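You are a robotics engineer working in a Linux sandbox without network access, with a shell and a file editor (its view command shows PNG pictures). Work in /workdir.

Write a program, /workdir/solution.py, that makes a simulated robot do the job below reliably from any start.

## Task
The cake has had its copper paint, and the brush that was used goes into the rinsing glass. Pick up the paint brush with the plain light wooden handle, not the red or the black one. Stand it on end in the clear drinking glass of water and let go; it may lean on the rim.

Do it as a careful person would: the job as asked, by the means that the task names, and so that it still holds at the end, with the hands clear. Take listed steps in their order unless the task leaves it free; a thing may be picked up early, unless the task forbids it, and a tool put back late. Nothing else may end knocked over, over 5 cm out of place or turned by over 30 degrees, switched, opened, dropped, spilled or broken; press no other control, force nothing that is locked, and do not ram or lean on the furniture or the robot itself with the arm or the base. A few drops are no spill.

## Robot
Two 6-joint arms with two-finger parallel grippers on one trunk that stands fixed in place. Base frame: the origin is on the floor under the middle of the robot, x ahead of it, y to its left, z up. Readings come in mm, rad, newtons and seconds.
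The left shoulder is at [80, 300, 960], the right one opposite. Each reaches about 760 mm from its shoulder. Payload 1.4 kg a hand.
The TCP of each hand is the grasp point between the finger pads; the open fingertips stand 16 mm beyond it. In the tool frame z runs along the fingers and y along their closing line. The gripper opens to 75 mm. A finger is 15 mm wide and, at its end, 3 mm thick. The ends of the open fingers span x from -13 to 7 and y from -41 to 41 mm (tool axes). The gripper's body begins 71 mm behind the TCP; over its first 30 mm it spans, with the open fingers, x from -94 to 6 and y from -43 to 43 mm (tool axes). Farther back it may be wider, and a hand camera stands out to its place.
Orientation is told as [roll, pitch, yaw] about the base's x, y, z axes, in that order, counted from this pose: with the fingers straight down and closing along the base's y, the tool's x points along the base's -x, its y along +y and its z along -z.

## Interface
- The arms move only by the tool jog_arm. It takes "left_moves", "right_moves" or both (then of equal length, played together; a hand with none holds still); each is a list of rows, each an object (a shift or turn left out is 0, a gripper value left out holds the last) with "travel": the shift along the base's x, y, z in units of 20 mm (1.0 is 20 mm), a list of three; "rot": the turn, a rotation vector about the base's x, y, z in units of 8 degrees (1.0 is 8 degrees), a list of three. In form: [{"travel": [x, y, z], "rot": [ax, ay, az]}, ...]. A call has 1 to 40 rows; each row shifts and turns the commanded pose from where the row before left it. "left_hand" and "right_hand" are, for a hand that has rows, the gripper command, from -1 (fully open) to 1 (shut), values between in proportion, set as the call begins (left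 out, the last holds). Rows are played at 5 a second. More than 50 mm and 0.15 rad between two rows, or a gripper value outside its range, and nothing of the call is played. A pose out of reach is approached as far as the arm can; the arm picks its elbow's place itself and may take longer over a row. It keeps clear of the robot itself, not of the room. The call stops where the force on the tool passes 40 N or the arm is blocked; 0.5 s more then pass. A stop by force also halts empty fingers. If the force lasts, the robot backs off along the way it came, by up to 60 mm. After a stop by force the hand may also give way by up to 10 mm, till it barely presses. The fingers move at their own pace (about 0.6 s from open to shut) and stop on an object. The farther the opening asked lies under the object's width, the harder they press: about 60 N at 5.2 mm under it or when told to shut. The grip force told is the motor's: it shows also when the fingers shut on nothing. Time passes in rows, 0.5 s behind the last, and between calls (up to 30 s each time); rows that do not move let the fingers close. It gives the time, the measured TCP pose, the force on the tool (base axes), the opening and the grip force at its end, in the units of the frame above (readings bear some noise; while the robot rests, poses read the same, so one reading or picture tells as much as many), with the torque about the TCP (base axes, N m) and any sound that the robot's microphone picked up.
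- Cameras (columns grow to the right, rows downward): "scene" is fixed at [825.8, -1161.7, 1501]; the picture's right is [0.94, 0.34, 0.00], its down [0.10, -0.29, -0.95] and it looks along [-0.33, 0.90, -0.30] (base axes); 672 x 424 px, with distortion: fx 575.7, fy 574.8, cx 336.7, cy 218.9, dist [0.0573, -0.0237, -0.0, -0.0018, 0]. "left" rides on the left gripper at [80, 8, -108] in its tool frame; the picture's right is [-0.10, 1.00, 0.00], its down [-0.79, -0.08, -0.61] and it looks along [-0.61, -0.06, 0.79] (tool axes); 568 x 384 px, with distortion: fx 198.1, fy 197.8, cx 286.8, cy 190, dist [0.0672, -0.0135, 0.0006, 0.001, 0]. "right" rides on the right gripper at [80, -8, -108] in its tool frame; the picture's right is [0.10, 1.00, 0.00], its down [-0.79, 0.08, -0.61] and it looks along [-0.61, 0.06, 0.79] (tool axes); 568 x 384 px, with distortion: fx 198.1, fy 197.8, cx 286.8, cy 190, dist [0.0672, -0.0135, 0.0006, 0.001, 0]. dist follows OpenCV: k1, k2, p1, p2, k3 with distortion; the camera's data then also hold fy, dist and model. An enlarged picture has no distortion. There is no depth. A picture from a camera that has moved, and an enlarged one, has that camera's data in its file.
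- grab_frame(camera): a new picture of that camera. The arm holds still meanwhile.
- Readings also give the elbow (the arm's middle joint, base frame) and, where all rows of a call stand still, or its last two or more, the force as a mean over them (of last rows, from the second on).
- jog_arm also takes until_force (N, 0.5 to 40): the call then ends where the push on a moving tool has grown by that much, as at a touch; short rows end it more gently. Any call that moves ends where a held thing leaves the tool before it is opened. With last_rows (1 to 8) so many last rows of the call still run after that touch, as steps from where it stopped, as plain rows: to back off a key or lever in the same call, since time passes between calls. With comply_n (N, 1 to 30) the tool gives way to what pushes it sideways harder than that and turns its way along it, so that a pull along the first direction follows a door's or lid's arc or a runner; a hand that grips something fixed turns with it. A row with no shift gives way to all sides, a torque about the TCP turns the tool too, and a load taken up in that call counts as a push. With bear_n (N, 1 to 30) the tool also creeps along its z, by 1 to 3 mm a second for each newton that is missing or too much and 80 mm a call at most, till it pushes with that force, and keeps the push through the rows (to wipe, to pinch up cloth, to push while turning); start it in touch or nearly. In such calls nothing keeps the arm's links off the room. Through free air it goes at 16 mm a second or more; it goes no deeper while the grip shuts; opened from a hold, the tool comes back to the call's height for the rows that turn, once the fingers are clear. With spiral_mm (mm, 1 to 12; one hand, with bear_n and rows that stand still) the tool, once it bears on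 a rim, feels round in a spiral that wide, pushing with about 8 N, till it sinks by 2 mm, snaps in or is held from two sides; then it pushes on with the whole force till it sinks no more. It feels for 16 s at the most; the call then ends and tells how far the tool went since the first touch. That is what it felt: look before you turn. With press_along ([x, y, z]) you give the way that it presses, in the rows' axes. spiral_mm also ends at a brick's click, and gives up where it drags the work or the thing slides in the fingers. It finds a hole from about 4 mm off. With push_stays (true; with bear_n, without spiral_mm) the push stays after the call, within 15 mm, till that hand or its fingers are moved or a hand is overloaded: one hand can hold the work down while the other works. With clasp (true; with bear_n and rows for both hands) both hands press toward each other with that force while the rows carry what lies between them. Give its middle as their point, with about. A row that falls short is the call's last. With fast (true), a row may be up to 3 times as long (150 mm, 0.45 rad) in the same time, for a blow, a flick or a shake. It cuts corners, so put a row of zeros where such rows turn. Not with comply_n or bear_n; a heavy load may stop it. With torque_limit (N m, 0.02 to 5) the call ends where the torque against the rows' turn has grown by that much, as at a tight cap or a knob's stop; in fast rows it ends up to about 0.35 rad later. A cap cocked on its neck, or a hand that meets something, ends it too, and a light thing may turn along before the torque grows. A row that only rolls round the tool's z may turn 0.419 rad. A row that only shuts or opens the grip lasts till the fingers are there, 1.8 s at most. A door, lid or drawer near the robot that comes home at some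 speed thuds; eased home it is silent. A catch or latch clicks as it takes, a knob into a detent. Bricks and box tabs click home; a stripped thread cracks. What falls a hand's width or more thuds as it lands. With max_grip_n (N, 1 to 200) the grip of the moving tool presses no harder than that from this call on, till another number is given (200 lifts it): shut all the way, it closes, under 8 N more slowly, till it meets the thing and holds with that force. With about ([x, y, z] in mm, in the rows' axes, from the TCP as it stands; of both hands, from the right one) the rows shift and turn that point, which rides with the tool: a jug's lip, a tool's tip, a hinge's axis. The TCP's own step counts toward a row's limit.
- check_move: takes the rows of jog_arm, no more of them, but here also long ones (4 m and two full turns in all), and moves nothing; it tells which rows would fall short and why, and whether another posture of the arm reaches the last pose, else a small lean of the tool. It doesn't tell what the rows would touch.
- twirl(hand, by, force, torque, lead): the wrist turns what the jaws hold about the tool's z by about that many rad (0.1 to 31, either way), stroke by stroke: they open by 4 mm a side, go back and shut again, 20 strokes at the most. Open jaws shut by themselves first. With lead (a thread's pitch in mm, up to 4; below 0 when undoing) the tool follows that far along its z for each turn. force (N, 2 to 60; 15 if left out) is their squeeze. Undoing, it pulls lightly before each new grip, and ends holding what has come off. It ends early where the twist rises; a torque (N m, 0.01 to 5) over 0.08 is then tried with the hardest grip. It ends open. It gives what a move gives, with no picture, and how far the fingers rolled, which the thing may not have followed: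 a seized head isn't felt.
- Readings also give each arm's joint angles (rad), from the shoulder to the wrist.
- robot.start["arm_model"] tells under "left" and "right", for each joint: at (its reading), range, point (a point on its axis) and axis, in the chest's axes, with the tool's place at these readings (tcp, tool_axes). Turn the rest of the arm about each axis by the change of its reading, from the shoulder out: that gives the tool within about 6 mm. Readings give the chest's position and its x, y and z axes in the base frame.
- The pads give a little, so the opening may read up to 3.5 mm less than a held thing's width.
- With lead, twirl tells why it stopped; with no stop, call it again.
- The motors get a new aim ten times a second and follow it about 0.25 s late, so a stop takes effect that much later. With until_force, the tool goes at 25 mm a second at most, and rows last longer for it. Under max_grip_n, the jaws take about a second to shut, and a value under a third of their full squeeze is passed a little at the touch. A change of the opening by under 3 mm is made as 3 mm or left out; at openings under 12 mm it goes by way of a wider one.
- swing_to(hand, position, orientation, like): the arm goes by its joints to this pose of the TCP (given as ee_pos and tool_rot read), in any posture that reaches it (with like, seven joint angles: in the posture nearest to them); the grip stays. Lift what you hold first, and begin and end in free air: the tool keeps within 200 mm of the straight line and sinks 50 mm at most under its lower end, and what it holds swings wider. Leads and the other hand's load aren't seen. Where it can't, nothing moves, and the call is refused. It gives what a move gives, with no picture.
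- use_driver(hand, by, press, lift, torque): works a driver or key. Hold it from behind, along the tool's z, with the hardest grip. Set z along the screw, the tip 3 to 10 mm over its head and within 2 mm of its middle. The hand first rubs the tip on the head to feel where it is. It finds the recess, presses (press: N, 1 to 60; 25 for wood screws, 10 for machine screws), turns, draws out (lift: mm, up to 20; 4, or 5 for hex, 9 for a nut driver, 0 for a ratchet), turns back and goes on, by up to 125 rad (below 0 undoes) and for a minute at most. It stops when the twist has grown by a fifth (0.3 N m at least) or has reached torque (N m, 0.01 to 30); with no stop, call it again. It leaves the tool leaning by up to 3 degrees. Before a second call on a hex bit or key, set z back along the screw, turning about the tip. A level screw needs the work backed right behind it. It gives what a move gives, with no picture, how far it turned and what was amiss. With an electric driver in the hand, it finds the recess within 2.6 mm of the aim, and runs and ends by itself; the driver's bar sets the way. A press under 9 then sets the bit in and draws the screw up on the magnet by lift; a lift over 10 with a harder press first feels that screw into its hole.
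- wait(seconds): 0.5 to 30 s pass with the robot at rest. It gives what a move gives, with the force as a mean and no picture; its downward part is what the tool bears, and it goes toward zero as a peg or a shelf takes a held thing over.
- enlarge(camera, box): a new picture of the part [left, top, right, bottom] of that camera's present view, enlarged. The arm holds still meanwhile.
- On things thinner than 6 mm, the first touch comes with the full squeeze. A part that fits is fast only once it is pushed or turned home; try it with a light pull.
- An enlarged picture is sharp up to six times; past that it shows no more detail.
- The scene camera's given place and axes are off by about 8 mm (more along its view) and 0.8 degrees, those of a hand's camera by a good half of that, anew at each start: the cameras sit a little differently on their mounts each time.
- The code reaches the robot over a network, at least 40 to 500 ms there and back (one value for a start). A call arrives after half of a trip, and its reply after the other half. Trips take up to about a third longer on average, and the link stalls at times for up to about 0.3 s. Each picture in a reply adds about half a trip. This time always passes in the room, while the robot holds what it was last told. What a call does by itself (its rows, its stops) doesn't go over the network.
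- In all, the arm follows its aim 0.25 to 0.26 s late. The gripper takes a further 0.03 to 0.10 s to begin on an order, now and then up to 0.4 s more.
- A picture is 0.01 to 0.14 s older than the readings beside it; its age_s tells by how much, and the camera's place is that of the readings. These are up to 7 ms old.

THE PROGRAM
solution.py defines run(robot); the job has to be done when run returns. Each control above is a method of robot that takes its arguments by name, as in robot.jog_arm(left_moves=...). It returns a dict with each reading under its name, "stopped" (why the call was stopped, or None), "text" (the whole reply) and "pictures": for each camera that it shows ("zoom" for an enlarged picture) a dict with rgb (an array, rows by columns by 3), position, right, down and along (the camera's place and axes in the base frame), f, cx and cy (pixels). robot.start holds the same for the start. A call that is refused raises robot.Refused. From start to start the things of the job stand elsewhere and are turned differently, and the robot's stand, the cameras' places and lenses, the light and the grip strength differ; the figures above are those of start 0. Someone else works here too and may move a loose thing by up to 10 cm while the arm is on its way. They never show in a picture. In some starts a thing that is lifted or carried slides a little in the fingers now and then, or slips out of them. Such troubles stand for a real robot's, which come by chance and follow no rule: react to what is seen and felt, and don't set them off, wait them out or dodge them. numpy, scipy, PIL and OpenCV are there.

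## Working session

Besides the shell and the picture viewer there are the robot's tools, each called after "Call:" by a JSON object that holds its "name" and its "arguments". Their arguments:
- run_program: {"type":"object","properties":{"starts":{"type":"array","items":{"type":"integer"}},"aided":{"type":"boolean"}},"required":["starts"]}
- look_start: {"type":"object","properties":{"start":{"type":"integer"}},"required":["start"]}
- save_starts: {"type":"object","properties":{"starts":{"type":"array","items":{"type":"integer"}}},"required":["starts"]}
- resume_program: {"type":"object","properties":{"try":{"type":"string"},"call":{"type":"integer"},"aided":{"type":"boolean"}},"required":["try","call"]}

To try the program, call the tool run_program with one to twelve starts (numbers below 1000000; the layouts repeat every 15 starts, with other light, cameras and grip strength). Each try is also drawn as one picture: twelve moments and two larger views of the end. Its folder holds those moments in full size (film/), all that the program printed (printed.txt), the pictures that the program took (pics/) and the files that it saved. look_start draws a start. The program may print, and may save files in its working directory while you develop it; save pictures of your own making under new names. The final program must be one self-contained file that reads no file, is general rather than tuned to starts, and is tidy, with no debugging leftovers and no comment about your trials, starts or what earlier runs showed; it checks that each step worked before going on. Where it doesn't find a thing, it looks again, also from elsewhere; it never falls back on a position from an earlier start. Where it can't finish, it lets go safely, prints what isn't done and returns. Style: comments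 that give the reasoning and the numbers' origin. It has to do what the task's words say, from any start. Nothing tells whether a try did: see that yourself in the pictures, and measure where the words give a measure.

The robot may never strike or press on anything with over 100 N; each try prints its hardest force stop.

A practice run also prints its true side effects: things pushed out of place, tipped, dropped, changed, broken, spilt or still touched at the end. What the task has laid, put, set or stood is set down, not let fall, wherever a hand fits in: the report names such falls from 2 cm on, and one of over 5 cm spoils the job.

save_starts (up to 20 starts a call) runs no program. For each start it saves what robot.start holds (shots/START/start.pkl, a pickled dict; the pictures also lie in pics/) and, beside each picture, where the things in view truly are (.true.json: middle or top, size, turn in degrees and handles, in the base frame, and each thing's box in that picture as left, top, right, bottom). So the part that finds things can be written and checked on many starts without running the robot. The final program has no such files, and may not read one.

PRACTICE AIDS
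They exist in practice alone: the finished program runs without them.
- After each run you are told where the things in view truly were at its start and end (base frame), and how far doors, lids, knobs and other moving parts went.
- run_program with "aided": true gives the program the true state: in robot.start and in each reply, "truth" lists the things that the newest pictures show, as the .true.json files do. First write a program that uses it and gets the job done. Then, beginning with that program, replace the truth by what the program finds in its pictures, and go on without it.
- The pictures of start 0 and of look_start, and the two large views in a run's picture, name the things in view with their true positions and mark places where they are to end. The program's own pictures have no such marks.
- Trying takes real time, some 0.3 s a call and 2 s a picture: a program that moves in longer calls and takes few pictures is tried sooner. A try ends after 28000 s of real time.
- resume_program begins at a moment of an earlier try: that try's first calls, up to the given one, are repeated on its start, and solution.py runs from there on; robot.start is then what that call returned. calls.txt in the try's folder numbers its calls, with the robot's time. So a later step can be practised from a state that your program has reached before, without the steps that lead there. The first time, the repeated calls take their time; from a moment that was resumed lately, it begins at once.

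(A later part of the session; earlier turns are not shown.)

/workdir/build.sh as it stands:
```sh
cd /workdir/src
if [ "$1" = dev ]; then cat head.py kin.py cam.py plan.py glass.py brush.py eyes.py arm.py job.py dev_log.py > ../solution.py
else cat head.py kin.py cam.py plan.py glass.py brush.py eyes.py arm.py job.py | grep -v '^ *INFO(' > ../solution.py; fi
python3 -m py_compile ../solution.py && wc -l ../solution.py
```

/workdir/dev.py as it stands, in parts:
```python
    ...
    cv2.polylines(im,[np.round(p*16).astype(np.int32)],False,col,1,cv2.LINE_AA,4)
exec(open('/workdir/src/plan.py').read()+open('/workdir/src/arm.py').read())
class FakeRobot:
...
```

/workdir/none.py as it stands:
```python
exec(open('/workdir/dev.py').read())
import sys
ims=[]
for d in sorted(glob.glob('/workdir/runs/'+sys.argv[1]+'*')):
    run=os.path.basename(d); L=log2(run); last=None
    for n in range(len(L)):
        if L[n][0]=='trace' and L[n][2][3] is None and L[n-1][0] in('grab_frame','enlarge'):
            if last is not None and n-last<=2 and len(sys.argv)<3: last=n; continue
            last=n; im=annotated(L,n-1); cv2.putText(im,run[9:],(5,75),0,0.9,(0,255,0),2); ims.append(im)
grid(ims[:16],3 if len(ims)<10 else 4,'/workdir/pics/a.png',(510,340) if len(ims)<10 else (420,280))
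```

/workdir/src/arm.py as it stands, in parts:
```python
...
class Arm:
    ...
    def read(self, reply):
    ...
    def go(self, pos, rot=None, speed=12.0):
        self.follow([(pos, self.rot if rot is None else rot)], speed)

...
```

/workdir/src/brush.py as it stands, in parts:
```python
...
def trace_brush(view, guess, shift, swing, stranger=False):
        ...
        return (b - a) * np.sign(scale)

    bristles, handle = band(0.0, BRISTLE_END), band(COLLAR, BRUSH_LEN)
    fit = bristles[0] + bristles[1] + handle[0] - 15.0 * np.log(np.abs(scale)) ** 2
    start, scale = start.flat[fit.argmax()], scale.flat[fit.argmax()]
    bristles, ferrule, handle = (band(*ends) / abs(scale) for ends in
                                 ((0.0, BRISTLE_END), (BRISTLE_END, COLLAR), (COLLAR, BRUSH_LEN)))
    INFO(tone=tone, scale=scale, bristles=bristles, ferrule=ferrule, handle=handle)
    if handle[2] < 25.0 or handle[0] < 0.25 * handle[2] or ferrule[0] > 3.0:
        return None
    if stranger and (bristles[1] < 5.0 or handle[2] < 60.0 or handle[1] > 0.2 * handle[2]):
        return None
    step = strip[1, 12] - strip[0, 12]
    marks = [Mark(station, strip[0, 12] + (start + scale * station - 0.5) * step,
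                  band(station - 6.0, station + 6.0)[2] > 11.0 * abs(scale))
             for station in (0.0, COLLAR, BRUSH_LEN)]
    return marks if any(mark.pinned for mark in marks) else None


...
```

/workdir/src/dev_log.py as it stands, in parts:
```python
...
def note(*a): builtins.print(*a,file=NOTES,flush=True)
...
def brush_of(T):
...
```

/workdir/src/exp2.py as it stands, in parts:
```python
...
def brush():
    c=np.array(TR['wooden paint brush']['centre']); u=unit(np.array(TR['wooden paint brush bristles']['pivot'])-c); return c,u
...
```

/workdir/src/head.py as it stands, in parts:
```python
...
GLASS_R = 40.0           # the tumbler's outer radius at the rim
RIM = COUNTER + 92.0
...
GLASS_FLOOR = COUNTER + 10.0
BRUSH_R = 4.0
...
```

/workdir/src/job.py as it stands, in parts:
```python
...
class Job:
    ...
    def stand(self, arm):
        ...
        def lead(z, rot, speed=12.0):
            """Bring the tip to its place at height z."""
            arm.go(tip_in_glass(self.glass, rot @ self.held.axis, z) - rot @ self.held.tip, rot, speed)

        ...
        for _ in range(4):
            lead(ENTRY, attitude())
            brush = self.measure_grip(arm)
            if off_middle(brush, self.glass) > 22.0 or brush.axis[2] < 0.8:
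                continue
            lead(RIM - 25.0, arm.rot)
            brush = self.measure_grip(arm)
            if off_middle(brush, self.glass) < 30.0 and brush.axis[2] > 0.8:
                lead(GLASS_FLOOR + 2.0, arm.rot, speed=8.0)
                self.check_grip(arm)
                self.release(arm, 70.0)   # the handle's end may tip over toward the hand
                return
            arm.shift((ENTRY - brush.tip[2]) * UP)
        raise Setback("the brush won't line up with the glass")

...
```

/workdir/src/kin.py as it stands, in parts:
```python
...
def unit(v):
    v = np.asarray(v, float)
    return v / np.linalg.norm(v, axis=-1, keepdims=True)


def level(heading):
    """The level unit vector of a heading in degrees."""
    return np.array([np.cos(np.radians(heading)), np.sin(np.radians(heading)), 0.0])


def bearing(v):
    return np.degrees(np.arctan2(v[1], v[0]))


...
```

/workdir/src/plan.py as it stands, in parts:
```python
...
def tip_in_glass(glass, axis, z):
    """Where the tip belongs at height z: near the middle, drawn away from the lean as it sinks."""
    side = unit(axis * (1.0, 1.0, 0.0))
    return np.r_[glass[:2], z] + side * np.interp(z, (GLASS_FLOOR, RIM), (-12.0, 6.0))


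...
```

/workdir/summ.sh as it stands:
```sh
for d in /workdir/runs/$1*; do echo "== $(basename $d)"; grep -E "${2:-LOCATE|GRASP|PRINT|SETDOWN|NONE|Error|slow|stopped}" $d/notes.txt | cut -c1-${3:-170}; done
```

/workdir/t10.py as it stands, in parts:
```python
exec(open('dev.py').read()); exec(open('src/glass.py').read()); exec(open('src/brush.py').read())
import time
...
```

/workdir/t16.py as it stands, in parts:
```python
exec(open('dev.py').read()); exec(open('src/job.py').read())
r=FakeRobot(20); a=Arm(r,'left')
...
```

View /workdir/pics/a.png

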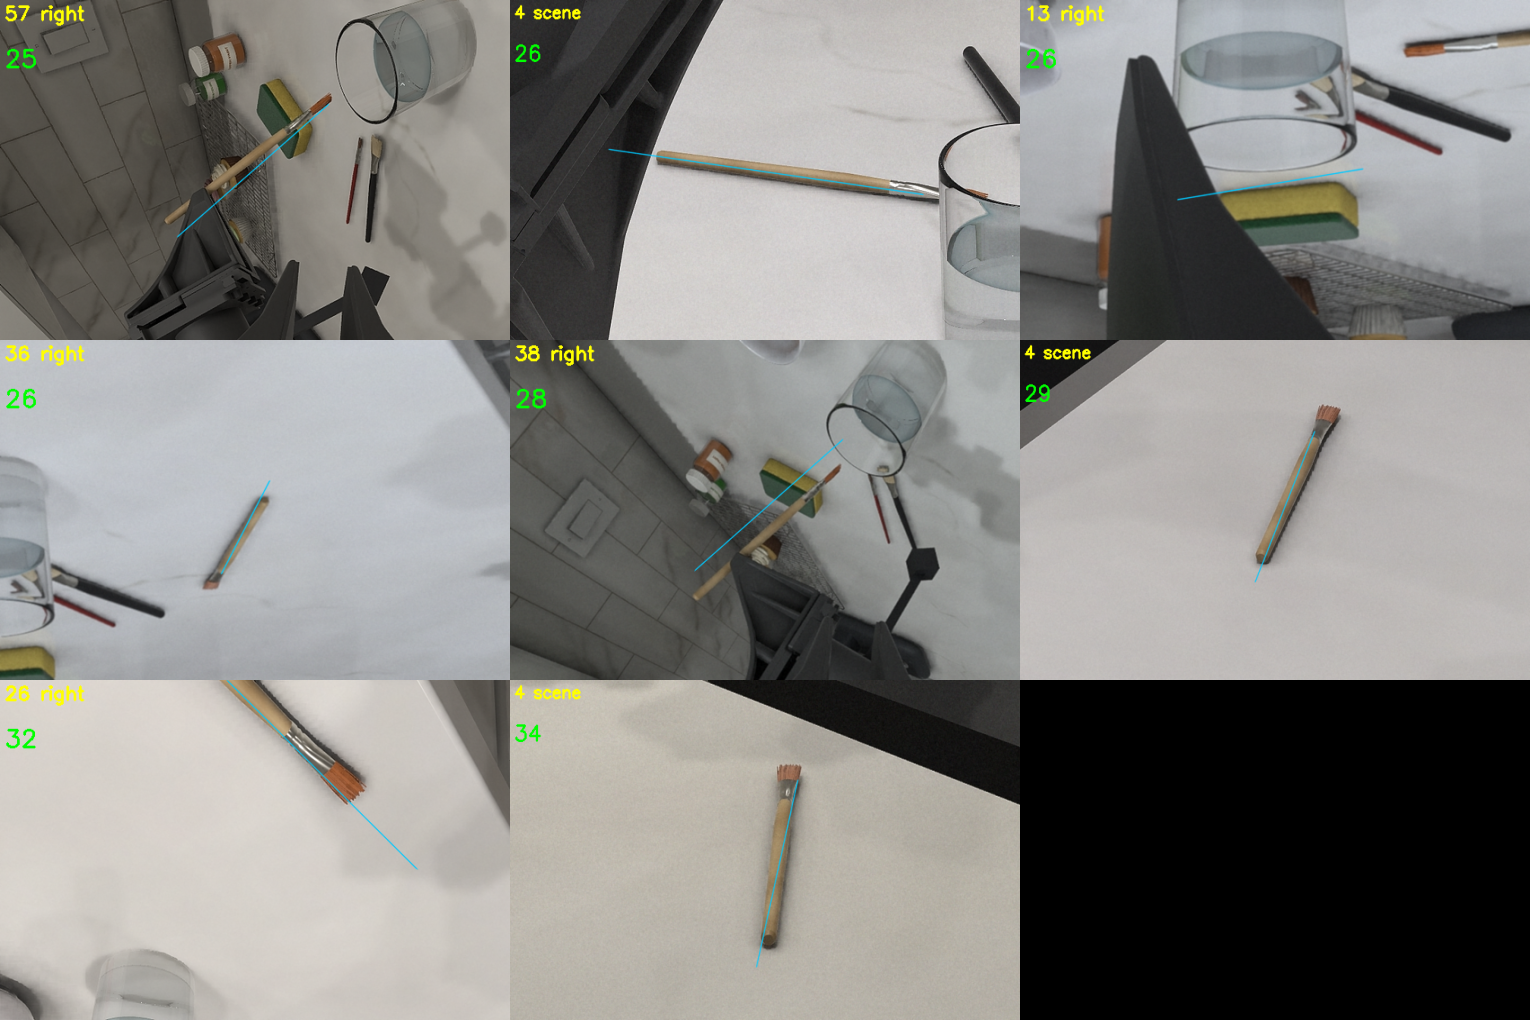

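```bash
cd /workdir && python3 - <<'EOF'
def sub(path, old, new):
    s=open(path).read(); assert s.count(old)==1,(path,old,s.count(old)); open(path,'w').write(s.replace(old,new))
sub('src/brush.py','bristles[1] < 5.0','bristles[1] < 2.0')
sub('src/plan.py','''    """Where the tip belongs at height z: near the middle, drawn away from the lean as it sinks."""
    side = unit(axis * (1.0, 1.0, 0.0))
    return np.r_[glass[:2], z] + side * np.interp(z, (GLASS_FLOOR, RIM), (-12.0, 6.0))
''','''    """Where the tip belongs at height z: it enters in the middle, and at the floor the handle
    is 5 mm short of the rim, so that it has hardly any way to tip over when let go."""
    slope = np.hypot(*axis[:2]) / axis[2]
    foot = GLASS_R - BRUSH_R - 6.0 - slope * (RIM - GLASS_FLOOR)
    return np.r_[glass[:2], z] + level(bearing(axis)) * np.interp(z, (GLASS_FLOOR, RIM), (foot, 0.0))
''')
EOF
cat >> src/dev_log.py <<'EOF'
_release=Job.release
def release(self,arm,*a):
    if a:
        self.robot.grab_frame(camera='scene'); b=brush_of(TR) if TR else None
        if b: g=np.r_[TR['rinsing glass']['centre'][:2],RIM]; note('RELEASE tip',b.tip-g+(0,0,RIM-GLASS_FLOOR),'lean %.0f'%np.degrees(np.arccos(b.axis[2])),'at rim %.0f'%np.linalg.norm((b.tip+b.axis*(RIM-b.tip[2])/b.axis[2]-g)[:2]))
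    _release(self,arm,*a)
Job.release=release
EOF
sh build.sh dev
```

```text
1239 ../solution.py
```

Call:
{"name": "run_program", "arguments": {"starts": [35,36,37,38,43,44], "aided": true}}

```text
start 35: the program ran to its end; ended at 80 s after 63 calls; force stops 0; side effects: none; picture: runs/012_start35/film.png
truly, at the start (base frame, mm): wooden paint brush middle [395.0, -45.0, 918.0], turned -152.0 degrees; rinsing glass middle [560.0, -89.0, 960.0], turned -90.0 degrees; top tool cabinet drawer middle [552.0, 335.0, 779.0], slid to 0.0 (shut 0.0, open 475.0); wide black brush middle [614.0, 150.0, 919.0], turned -86.0 degrees; fine red brush middle [656.0, 159.0, 917.0], turned -93.0 degrees; wooden paint brush bristles middle [319.0, -86.0, 918.0], turned to 0.3 degrees (shut 0.0, open 55.0); wide black brush bristles middle [620.0, 60.0, 920.0], turned to 0.4 degrees (shut 0.0, open 55.0); pink icing comb middle [630.0, -400.0, 915.0], turned -90.0 degrees
truly, at the end (base frame, mm): wooden paint brush middle [586.0, -100.0, 1002.0], turned 157.0 degrees; rinsing glass middle [560.0, -89.0, 960.0], turned -90.0 degrees; pink icing comb middle [630.0, -400.0, 915.0], turned -90.0 degrees; wide black brush middle [614.0, 150.0, 919.0], turned -86.0 degrees; fine red brush middle [656.0, 159.0, 917.0], turned -93.0 degrees; small paint bowl middle [678.0, -160.0, 937.0], turned -90.0 degrees; top tool cabinet drawer middle [552.0, 335.0, 779.0], slid to 0.0 (shut 0.0, open 475.0); wide black brush bristles middle [620.0, 60.0, 920.0], turned to 0.4 degrees (shut 0.0, open 55.0)
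truly, parts that move: top tool cabinet drawer slides from 0 (shut) to 475 (open) mm: 0 at the start, 0 to 0 on the way, 0 at the end; wooden paint brush bristles turns from 0 (shut) to 55 (open) degrees: 0.3 at the start, 0.1 to 0.4 on the way, 0.1 at the end; wide black brush bristles turns from 0 (shut) to 55 (open) degrees: 0.4 at the start, 0.4 to 0.4 on the way, 0.4 at the end; fine red brush bristles turns from 0 (shut) to 55 (open) degrees: 0.3 at the start, 0.3 to 0.3 on the way, 0.3 at the end; turntable platter turns from 0 (shut) to 360 (open) degrees: 0 at the start, 0 to 0 on the way, 0 at the end
The wooden brush stands in the glass.

start 36: the program ran to its end; ended at 61 s after 61 calls; force stops 0; side effects: none; picture: runs/012_start36/film.png
truly, at the start (base frame, mm): wooden paint brush middle [395.0, -126.0, 918.0], turned 65.0 degrees; rinsing glass middle [560.0, -123.0, 960.0], turned -90.0 degrees; top tool cabinet drawer middle [552.0, 385.0, 779.0], slid to 0.0 (shut 0.0, open 475.0); wide black brush middle [614.0, 116.0, 919.0], turned -86.0 degrees; wooden paint brush bristles middle [432.0, -49.0, 918.0], turned to 0.3 degrees (shut 0.0, open 55.0); fine red brush middle [656.0, 125.0, 917.0], turned -93.0 degrees; pink icing comb middle [630.0, -350.0, 915.0], turned -90.0 degrees; wide black brush bristles middle [620.0, 26.0, 920.0], turned to 0.4 degrees (shut 0.0, open 55.0); fine red brush bristles middle [652.0, 43.0, 917.0], turned to 0.3 degrees (shut 0.0, open 55.0)
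truly, at the end (base frame, mm): wooden paint brush middle [561.0, -152.0, 1002.0], turned 95.0 degrees; rinsing glass middle [560.0, -123.0, 960.0], turned -90.0 degrees; pink icing comb middle [630.0, -350.0, 915.0], turned -90.0 degrees; wide black brush middle [614.0, 116.0, 919.0], turned -86.0 degrees; small paint bowl middle [678.0, -194.0, 937.0], turned -90.0 degrees; fine red brush middle [656.0, 125.0, 917.0], turned -93.0 degrees; top tool cabinet drawer middle [552.0, 385.0, 779.0], slid to 0.0 (shut 0.0, open 475.0); wide black brush bristles middle [620.0, 26.0, 920.0], turned to 0.4 degrees (shut 0.0, open 55.0)
truly, parts that move: top tool cabinet drawer slides from 0 (shut) to 475 (open) mm: 0 at the start, 0 to 0 on the way, 0 at the end; wooden paint brush bristles turns from 0 (shut) to 55 (open) degrees: 0.3 at the start, 0.1 to 0.5 on the way, 0.1 at the end; wide black brush bristles turns from 0 (shut) to 55 (open) degrees: 0.4 at the start, 0.4 to 0.4 on the way, 0.4 at the end; fine red brush bristles turns from 0 (shut) to 55 (open) degrees: 0.3 at the start, 0.3 to 0.3 on the way, 0.3 at the end; left base cupboard door turns from 0 (shut) to 108 (open) degrees: 0 at the start, 0 to 0 on the way, 0 at the end; turntable platter turns from 0 (shut) to 360 (open) degrees: 0 at the start, 0 to 0 on the way, 0 at the end
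The wooden brush stands in the glass.

start 37: the program ran to its end; ended at 74 s after 64 calls; force stops 0; side effects: none; picture: runs/012_start37/film.png
truly, at the start (base frame, mm): wooden paint brush middle [431.0, 20.0, 918.0], turned -32.0 degrees; rinsing glass middle [610.0, 81.0, 960.0], turned -90.0 degrees; top tool cabinet drawer middle [602.0, 335.0, 779.0], slid to 0.0 (shut 0.0, open 475.0); wooden paint brush bristles middle [503.0, -26.0, 918.0], turned to 0.3 degrees (shut 0.0, open 55.0); pink icing comb middle [680.0, -400.0, 915.0], turned -90.0 degrees; second tool cabinet drawer middle [602.0, 335.0, 635.0], slid to 0.0 (shut 0.0, open 475.0); left base cupboard door middle [404.0, -192.0, 510.0], turned to 0.0 degrees (shut 0.0, open 108.0)
truly, at the end (base frame, mm): wooden paint brush middle [601.0, 51.0, 1006.0], turned 89.0 degrees; rinsing glass middle [610.0, 81.0, 960.0], turned -90.0 degrees; wide black brush middle [664.0, 320.0, 919.0], turned -86.0 degrees; pink icing comb middle [680.0, -400.0, 915.0], turned -90.0 degrees
truly, parts that move: top tool cabinet drawer slides from 0 (shut) to 475 (open) mm: 0 at the start, 0 to 0 on the way, 0 at the end; wooden paint brush bristles turns from 0 (shut) to 55 (open) degrees: 0.3 at the start, -0.6 to 0.4 on the way, -0.2 at the end; second tool cabinet drawer slides from 0 (shut) to 475 (open) mm: 0 at the start, 0 to 0 on the way, 0 at the end; left base cupboard door turns from 0 (shut) to 108 (open) degrees: 0 at the start, 0 to 0 on the way, 0 at the end; wide black brush bristles turns from 0 (shut) to 55 (open) degrees: 0.4 at the start, 0.4 to 0.4 on the way, 0.4 at the end; fine red brush bristles turns from 0 (shut) to 55 (open) degrees: 0.3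 at the start, 0.3 to 0.3 on the way, 0.3 at the end; turntable platter turns from 0 (shut) to 360 (open) degrees: 0 at the start, 0 to 0 on the way, 0 at the end
The wooden brush stands in the glass.

start 38: the program ran to its end; ended at 65 s after 64 calls; force stops 0; side effects: none; picture: runs/012_start38/film.png
truly, at the start (base frame, mm): wooden paint brush middle [427.0, 147.0, 918.0], turned -104.0 degrees; rinsing glass middle [560.0, 33.0, 960.0], turned -90.0 degrees; wooden paint brush bristles middle [407.0, 63.0, 918.0], turned to 0.3 degrees (shut 0.0, open 55.0); wide black brush middle [614.0, 272.0, 919.0], turned -86.0 degrees; wide black brush bristles middle [620.0, 182.0, 920.0], turned to 0.4 degrees (shut 0.0, open 55.0); top tool cabinet drawer middle [552.0, 385.0, 779.0], slid to 0.0 (shut 0.0, open 475.0); fine red brush middle [656.0, 281.0, 917.0], turned -93.0 degrees; pink icing comb middle [630.0, -350.0, 915.0], turned -90.0 degrees
truly, at the end (base frame, mm): wooden paint brush middle [586.0, 20.0, 1002.0], turned 155.0 degrees; rinsing glass middle [560.0, 33.0, 960.0], turned -90.0 degrees; wide black brush middle [614.0, 272.0, 919.0], turned -86.0 degrees; pink icing comb middle [630.0, -350.0, 915.0], turned -90.0 degrees; wide black brush bristles middle [620.0, 182.0, 920.0], turned to 0.4 degrees (shut 0.0, open 55.0); fine red brush middle [656.0, 281.0, 917.0], turned -93.0 degrees; fine red brush bristles middle [652.0, 199.0, 917.0], turned to 0.3 degrees (shut 0.0, open 55.0); top tool cabinet drawer middle [552.0, 385.0, 779.0], slid to 0.0 (shut 0.0, open 475.0)
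truly, parts that move: wooden paint brush bristles turns from 0 (shut) to 55 (open) degrees: 0.3 at the start, 0 to 0.4 on the way, 0.1 at the end; wide black brush bristles turns from 0 (shut) to 55 (open) degrees: 0.4 at the start, 0.4 to 0.4 on the way, 0.4 at the end; top tool cabinet drawer slides from 0 (shut) to 475 (open) mm: 0 at the start, 0 to 0 on the way, 0 at the end; fine red brush bristles turns from 0 (shut) to 55 (open) degrees: 0.3 at the start, 0.3 to 0.3 on the way, 0.3 at the end; second tool cabinet drawer slides from 0 (shut) to 475 (open) mm: 0 at the start, 0 to 0 on the way, 0 at the end; turntable platter turns from 0 (shut) to 360 (open) degrees: 0 at the start, 0 to 0 on the way, 0 at the end
The wooden brush stands in the glass.

start 43: the program ran to its end; ended at 69 s after 63 calls; force stops 0; side effects: none; picture: runs/012_start43/film.png
truly, at the start (base frame, mm): wooden paint brush middle [398.0, 88.0, 918.0], turned 129.0 degrees; rinsing glass middle [560.0, 61.0, 960.0], turned -90.0 degrees; wooden paint brush bristles middle [344.0, 154.0, 918.0], turned to 0.3 degrees (shut 0.0, open 55.0); wide black brush middle [614.0, 300.0, 919.0], turned -86.0 degrees; wide black brush bristles middle [620.0, 210.0, 920.0], turned to 0.4 degrees (shut 0.0, open 55.0); top tool cabinet drawer middle [552.0, 285.0, 779.0], slid to 0.0 (shut 0.0, open 475.0); fine red brush middle [656.0, 309.0, 917.0], turned -93.0 degrees; pink icing comb middle [630.0, -450.0, 915.0], turned -90.0 degrees
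truly, at the end (base frame, mm): wooden paint brush middle [588.0, 53.0, 1002.0], turned 157.0 degrees; rinsing glass middle [560.0, 61.0, 960.0], turned -90.0 degrees; wide black brush middle [614.0, 300.0, 919.0], turned -86.0 degrees; wide black brush bristles middle [620.0, 210.0, 920.0], turned to 0.4 degrees (shut 0.0, open 55.0); fine red brush middle [656.0, 309.0, 917.0], turned -93.0 degrees; fine red brush bristles middle [652.0, 227.0, 917.0], turned to 0.3 degrees (shut 0.0, open 55.0); pink icing comb middle [630.0, -450.0, 915.0], turned -90.0 degrees; top tool cabinet drawer middle [552.0, 285.0, 779.0], slid to 0.0 (shut 0.0, open 475.0)
truly, parts that move: wooden paint brush bristles turns from 0 (shut) to 55 (open) degrees: 0.3 at the start, -3.1 to 0.4 on the way, 0.1 at the end; wide black brush bristles turns from 0 (shut) to 55 (open) degrees: 0.4 at the start, 0.4 to 0.4 on the way, 0.4 at the end; top tool cabinet drawer slides from 0 (shut) to 475 (open) mm: 0 at the start, 0 to 0 on the way, 0 at the end; fine red brush bristles turns from 0 (shut) to 55 (open) degrees: 0.3 at the start, 0.3 to 0.3 on the way, 0.3 at the end; second tool cabinet drawer slides from 0 (shut) to 475 (open) mm: 0 at the start, 0 to 0 on the way, 0 at the end; turntable platter turns from 0 (shut) to 360 (open) degrees: 0 at the start, 0 to 0 on the way, 0 at the end
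The wooden brush stands in the glass.

start 44: the program ran to its end; ended at 79 s after 73 calls; force stops 0; side effects: none; picture: runs/012_start44/film.png
truly, at the start (base frame, mm): wooden paint brush middle [463.0, -21.0, 918.0], turned 102.0 degrees; rinsing glass middle [709.0, -50.0, 960.0], turned -90.0 degrees; wooden paint brush bristles middle [445.0, 63.0, 918.0], turned to 0.3 degrees (shut 0.0, open 55.0); top tool cabinet drawer middle [552.0, 335.0, 779.0], slid to 0.0 (shut 0.0, open 475.0); pink icing comb middle [630.0, -400.0, 915.0], turned -90.0 degrees
truly, at the end (base frame, mm): wooden paint brush middle [679.0, -50.0, 1004.0], turned -15.0 degrees; rinsing glass middle [709.0, -50.0, 960.0], turned -90.0 degrees; pink icing comb middle [630.0, -400.0, 915.0], turned -90.0 degrees; top tool cabinet drawer middle [552.0, 335.0, 779.0], slid to 0.0 (shut 0.0, open 475.0)
truly, parts that move: wooden paint brush bristles turns from 0 (shut) to 55 (open) degrees: 0.3 at the start, -0.1 to 0.4 on the way, -0.1 at the end; top tool cabinet drawer slides from 0 (shut) to 475 (open) mm: 0 at the start, 0 to 0 on the way, 0 at the end; wide black brush bristles turns from 0 (shut) to 55 (open) degrees: 0.4 at the start, 0.4 to 0.4 on the way, 0.4 at the end; turntable platter turns from 0 (shut) to 360 (open) degrees: 0 at the start, 0 to 0 on the way, 0 at the end
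The wooden brush stands in the glass.
```

```bash
cd /workdir && sh summ.sh 012 'RELEASE|GRASP|PRINT|SETDOWN|NONE|Error|slow|stopped' 160
```

```text
== 012_start35
GRASP right 0.4 True 138 [-97.  -0.  26.] roll 0
RELEASE tip [-3.  0.  5.] lean 24 at rim 31
PRINT The wooden brush stands in the glass.
== 012_start36
GRASP left 3.6 True 138 [-94.  -0.  34.] roll 15
RELEASE tip [ 1. -0.  8.] lean 23 at rim 32
PRINT The wooden brush stands in the glass.
== 012_start37
GRASP right 1.3 True 138 [-100.   -0.   -9.] roll -10
RELEASE tip [-5.  7.  3.] lean 23 at rim 25
PRINT The wooden brush stands in the glass.
== 012_start38
    TRACE scene NONE {'tone': 0.12, 'scale': 1.22, 'bristles': array([0., 0., 0.]), 'ferrule': array([-2., -4., 14.]), 'handle': array([ 31., -22., 125.])}
GRASP left 0.3 True 138 [-100.   -0.    9.] roll -5
RELEASE tip [-6.  1.  5.] lean 22 at rim 26
PRINT The wooden brush stands in the glass.
== 012_start43
GRASP left 0.5 True 138 [-98.  -0.  17.] roll 5
RELEASE tip [10. -1.  1.] lean 14 at rim 30
PRINT The wooden brush stands in the glass.
== 012_start44
GRASP right 1.0 True 138 [-100.    0.   -9.] roll 5
    TRACE left NONE {'tone': 0.13, 'scale': 0.84, 'bristles': array([ 7.,  7., 18.]), 'ferrule': array([-7., -8., 27.]), 'handle': array([12., -0., 24.])}
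    TRACE scene NONE {'tone': 0.2, 'scale': 0.98, 'bristles': array([ 8.,  9., 20.]), 'ferrule': array([-8., -8., 27.]), 'handle': array([ 16., -29.,  98.])}
RELEASE tip [-1. -2.  4.] lean 19 at rim 27
PRINT The wooden brush stands in the glass.
```

```bash
cd /workdir && python3 none.py 012 all; grep -E 'LOCATE|PERCH|GLASS|TRACE|RELEASE' runs/012_start44/notes.txt | cut -c1-170 | tail -32
```

```text
    GLASS left 45.0 0.30 [ 696.  -30. 1023.]
    GLASS left 150.0 0.38 [ 552. -275. 1080.]
    GLASS left 45.0 0.36 [ 570. -277. 1080.]
    TRACE left -PP {'tone': 0.21, 'scale': -1.1, 'bristles': array([11., 14., 20.]), 'ferrule': array([-8., -7., 27.]), 'handle': array([ 49., -37., 125.])}
  LOCATE ['scene', 'right', 'left'] chi 9 [ 701.  -53. 1006.] tip-glass [-261.  125.  -88.] [ 21. -98.  -0.] ERR glass [-8. -3.  0.] rel [6. 2. 0.] 0deg
    TRACE right -PP {'tone': 0.19, 'scale': 0.95, 'bristles': array([0., 0., 0.]), 'ferrule': array([-6., -6., 18.]), 'handle': array([ 57., -37., 125.])}
    TRACE right -PP {'tone': 0.19, 'scale': 0.93, 'bristles': array([0., 0., 0.]), 'ferrule': array([-5., -4., 14.]), 'handle': array([ 57., -37., 125.])}
    GLASS scene 45.0 0.79 [707. -42. 998.]
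    TRACE scene PP- {'tone': 0.22, 'scale': 1.05, 'bristles': array([11., 13., 20.]), 'ferrule': array([-9., -8., 27.]), 'handle': array([ 32., -30.,  99.])}
  PERCH (array([ 560.,  185., 1167.]), array([ 43., -83., -35.]))
    GLASS left 45.0 0.74 [ 708.  -56. 1021.]
    TRACE left NONE {'tone': 0.13, 'scale': 0.84, 'bristles': array([ 7.,  7., 18.]), 'ferrule': array([-7., -8., 27.]), 'handle': array([12., -0., 24.])}
  PERCH (array([ 489.,  128., 1162.]), array([ 66., -66., -36.]))
    GLASS left 45.0 0.69 [ 715.  -63. 1019.]
    TRACE left PPP {'tone': 0.22, 'scale': 0.95, 'bristles': array([ 9., 10., 20.]), 'ferrule': array([-9., -8., 27.]), 'handle': array([ 51., -31., 105.])}
  LOCATE ['left', 'scene'] chi 4 [ 711.  -44. 1006.] tip-glass [-95. -33.  77.] [-25.  36.  90.] ERR glass [2. 6. 0.] rel [2. 1. 3.] 1deg
    GLASS scene 45.0 0.78 [713. -31. 995.]
    TRACE scene PPP {'tone': 0.22, 'scale': 0.99, 'bristles': array([11., 13., 20.]), 'ferrule': array([-12.,  -8.,  27.]), 'handle': array([ 28., -28.,  95.])}
    GLASS left 45.0 0.67 [ 709.  -59. 1020.]
    TRACE left PPP {'tone': 0.22, 'scale': 0.99, 'bristles': array([ 9.,  9., 20.]), 'ferrule': array([-11.,  -8.,  27.]), 'handle': array([ 50., -32., 107.])}
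  LOCATE ['left', 'scene'] chi 4 [ 714.  -49. 1006.] tip-glass [-8.  5. 30.] [-25.  12.  96.] ERR glass [5. 1. 0.] rel [-1.  1.  3.] 1deg
    GLASS scene 45.0 0.81 [711. -33. 996.]
    TRACE scene NONE {'tone': 0.2, 'scale': 0.98, 'bristles': array([ 8.,  9., 20.]), 'ferrule': array([-8., -8., 27.]), 'handle': array([ 16., -29.,  98.])}
    GLASS left 45.0 0.68 [ 713.  -62. 1019.]
    TRACE left -PP {'tone': 0.22, 'scale': 0.99, 'bristles': array([ 8.,  9., 20.]), 'ferrule': array([-10.,  -8.,  27.]), 'handle': array([ 44., -32., 107.])}
  PERCH (array([ 550.,  145., 1213.]), array([ 58., -59., -56.]))
    GLASS left 45.0 0.82 [ 703.  -53. 1009.]
    TRACE left PPP {'tone': 0.22, 'scale': 0.98, 'bristles': array([ 4.,  1., 20.]), 'ferrule': array([-7., -8., 27.]), 'handle': array([ 55., -36., 120.])}
  LOCATE ['left', 'left'] chi 3 [ 713.  -52. 1006.] tip-glass [  3.   1. -17.] [-26.  12.  96.] ERR glass [ 4. -2.  0.] rel [-0.  1.  2.] 1deg
RELEASE tip [-1. -2.  4.] lean 19 at rim 27
    GLASS scene 45.0 0.67 [710. -36. 997.]
    GLASS left 45.0 0.63 [ 705.  -54. 1007.]
```

View /workdir/pics/a.png

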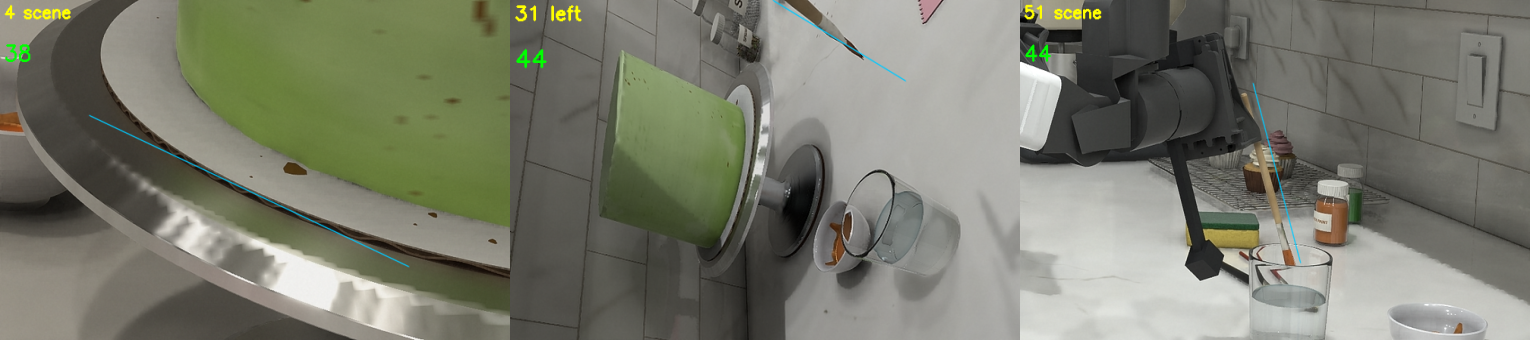

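```bash
cd /workdir && python3 - <<'EOF'
def sub(path, old, new):
    s=open(path).read(); assert s.count(old)==1,(path,old,s.count(old)); open(path,'w').write(s.replace(old,new))
sub('src/brush.py','handle[0] < 0.25 * handle[2] or','handle[0] < (0.25 if stranger else 0.12) * handle[2] or')
sub('src/plan.py','GLASS_R - BRUSH_R - 6.0 - slope','GLASS_R - BRUSH_R - 8.0 - slope')
sub('src/plan.py','is 5 mm short of the rim','is 8 mm short of the rim')
sub('src/job.py','lead(GLASS_FLOOR + 2.0,','lead(GLASS_FLOOR,')
EOF
sh build.sh dev
```

```text
1239 ../solution.py
```

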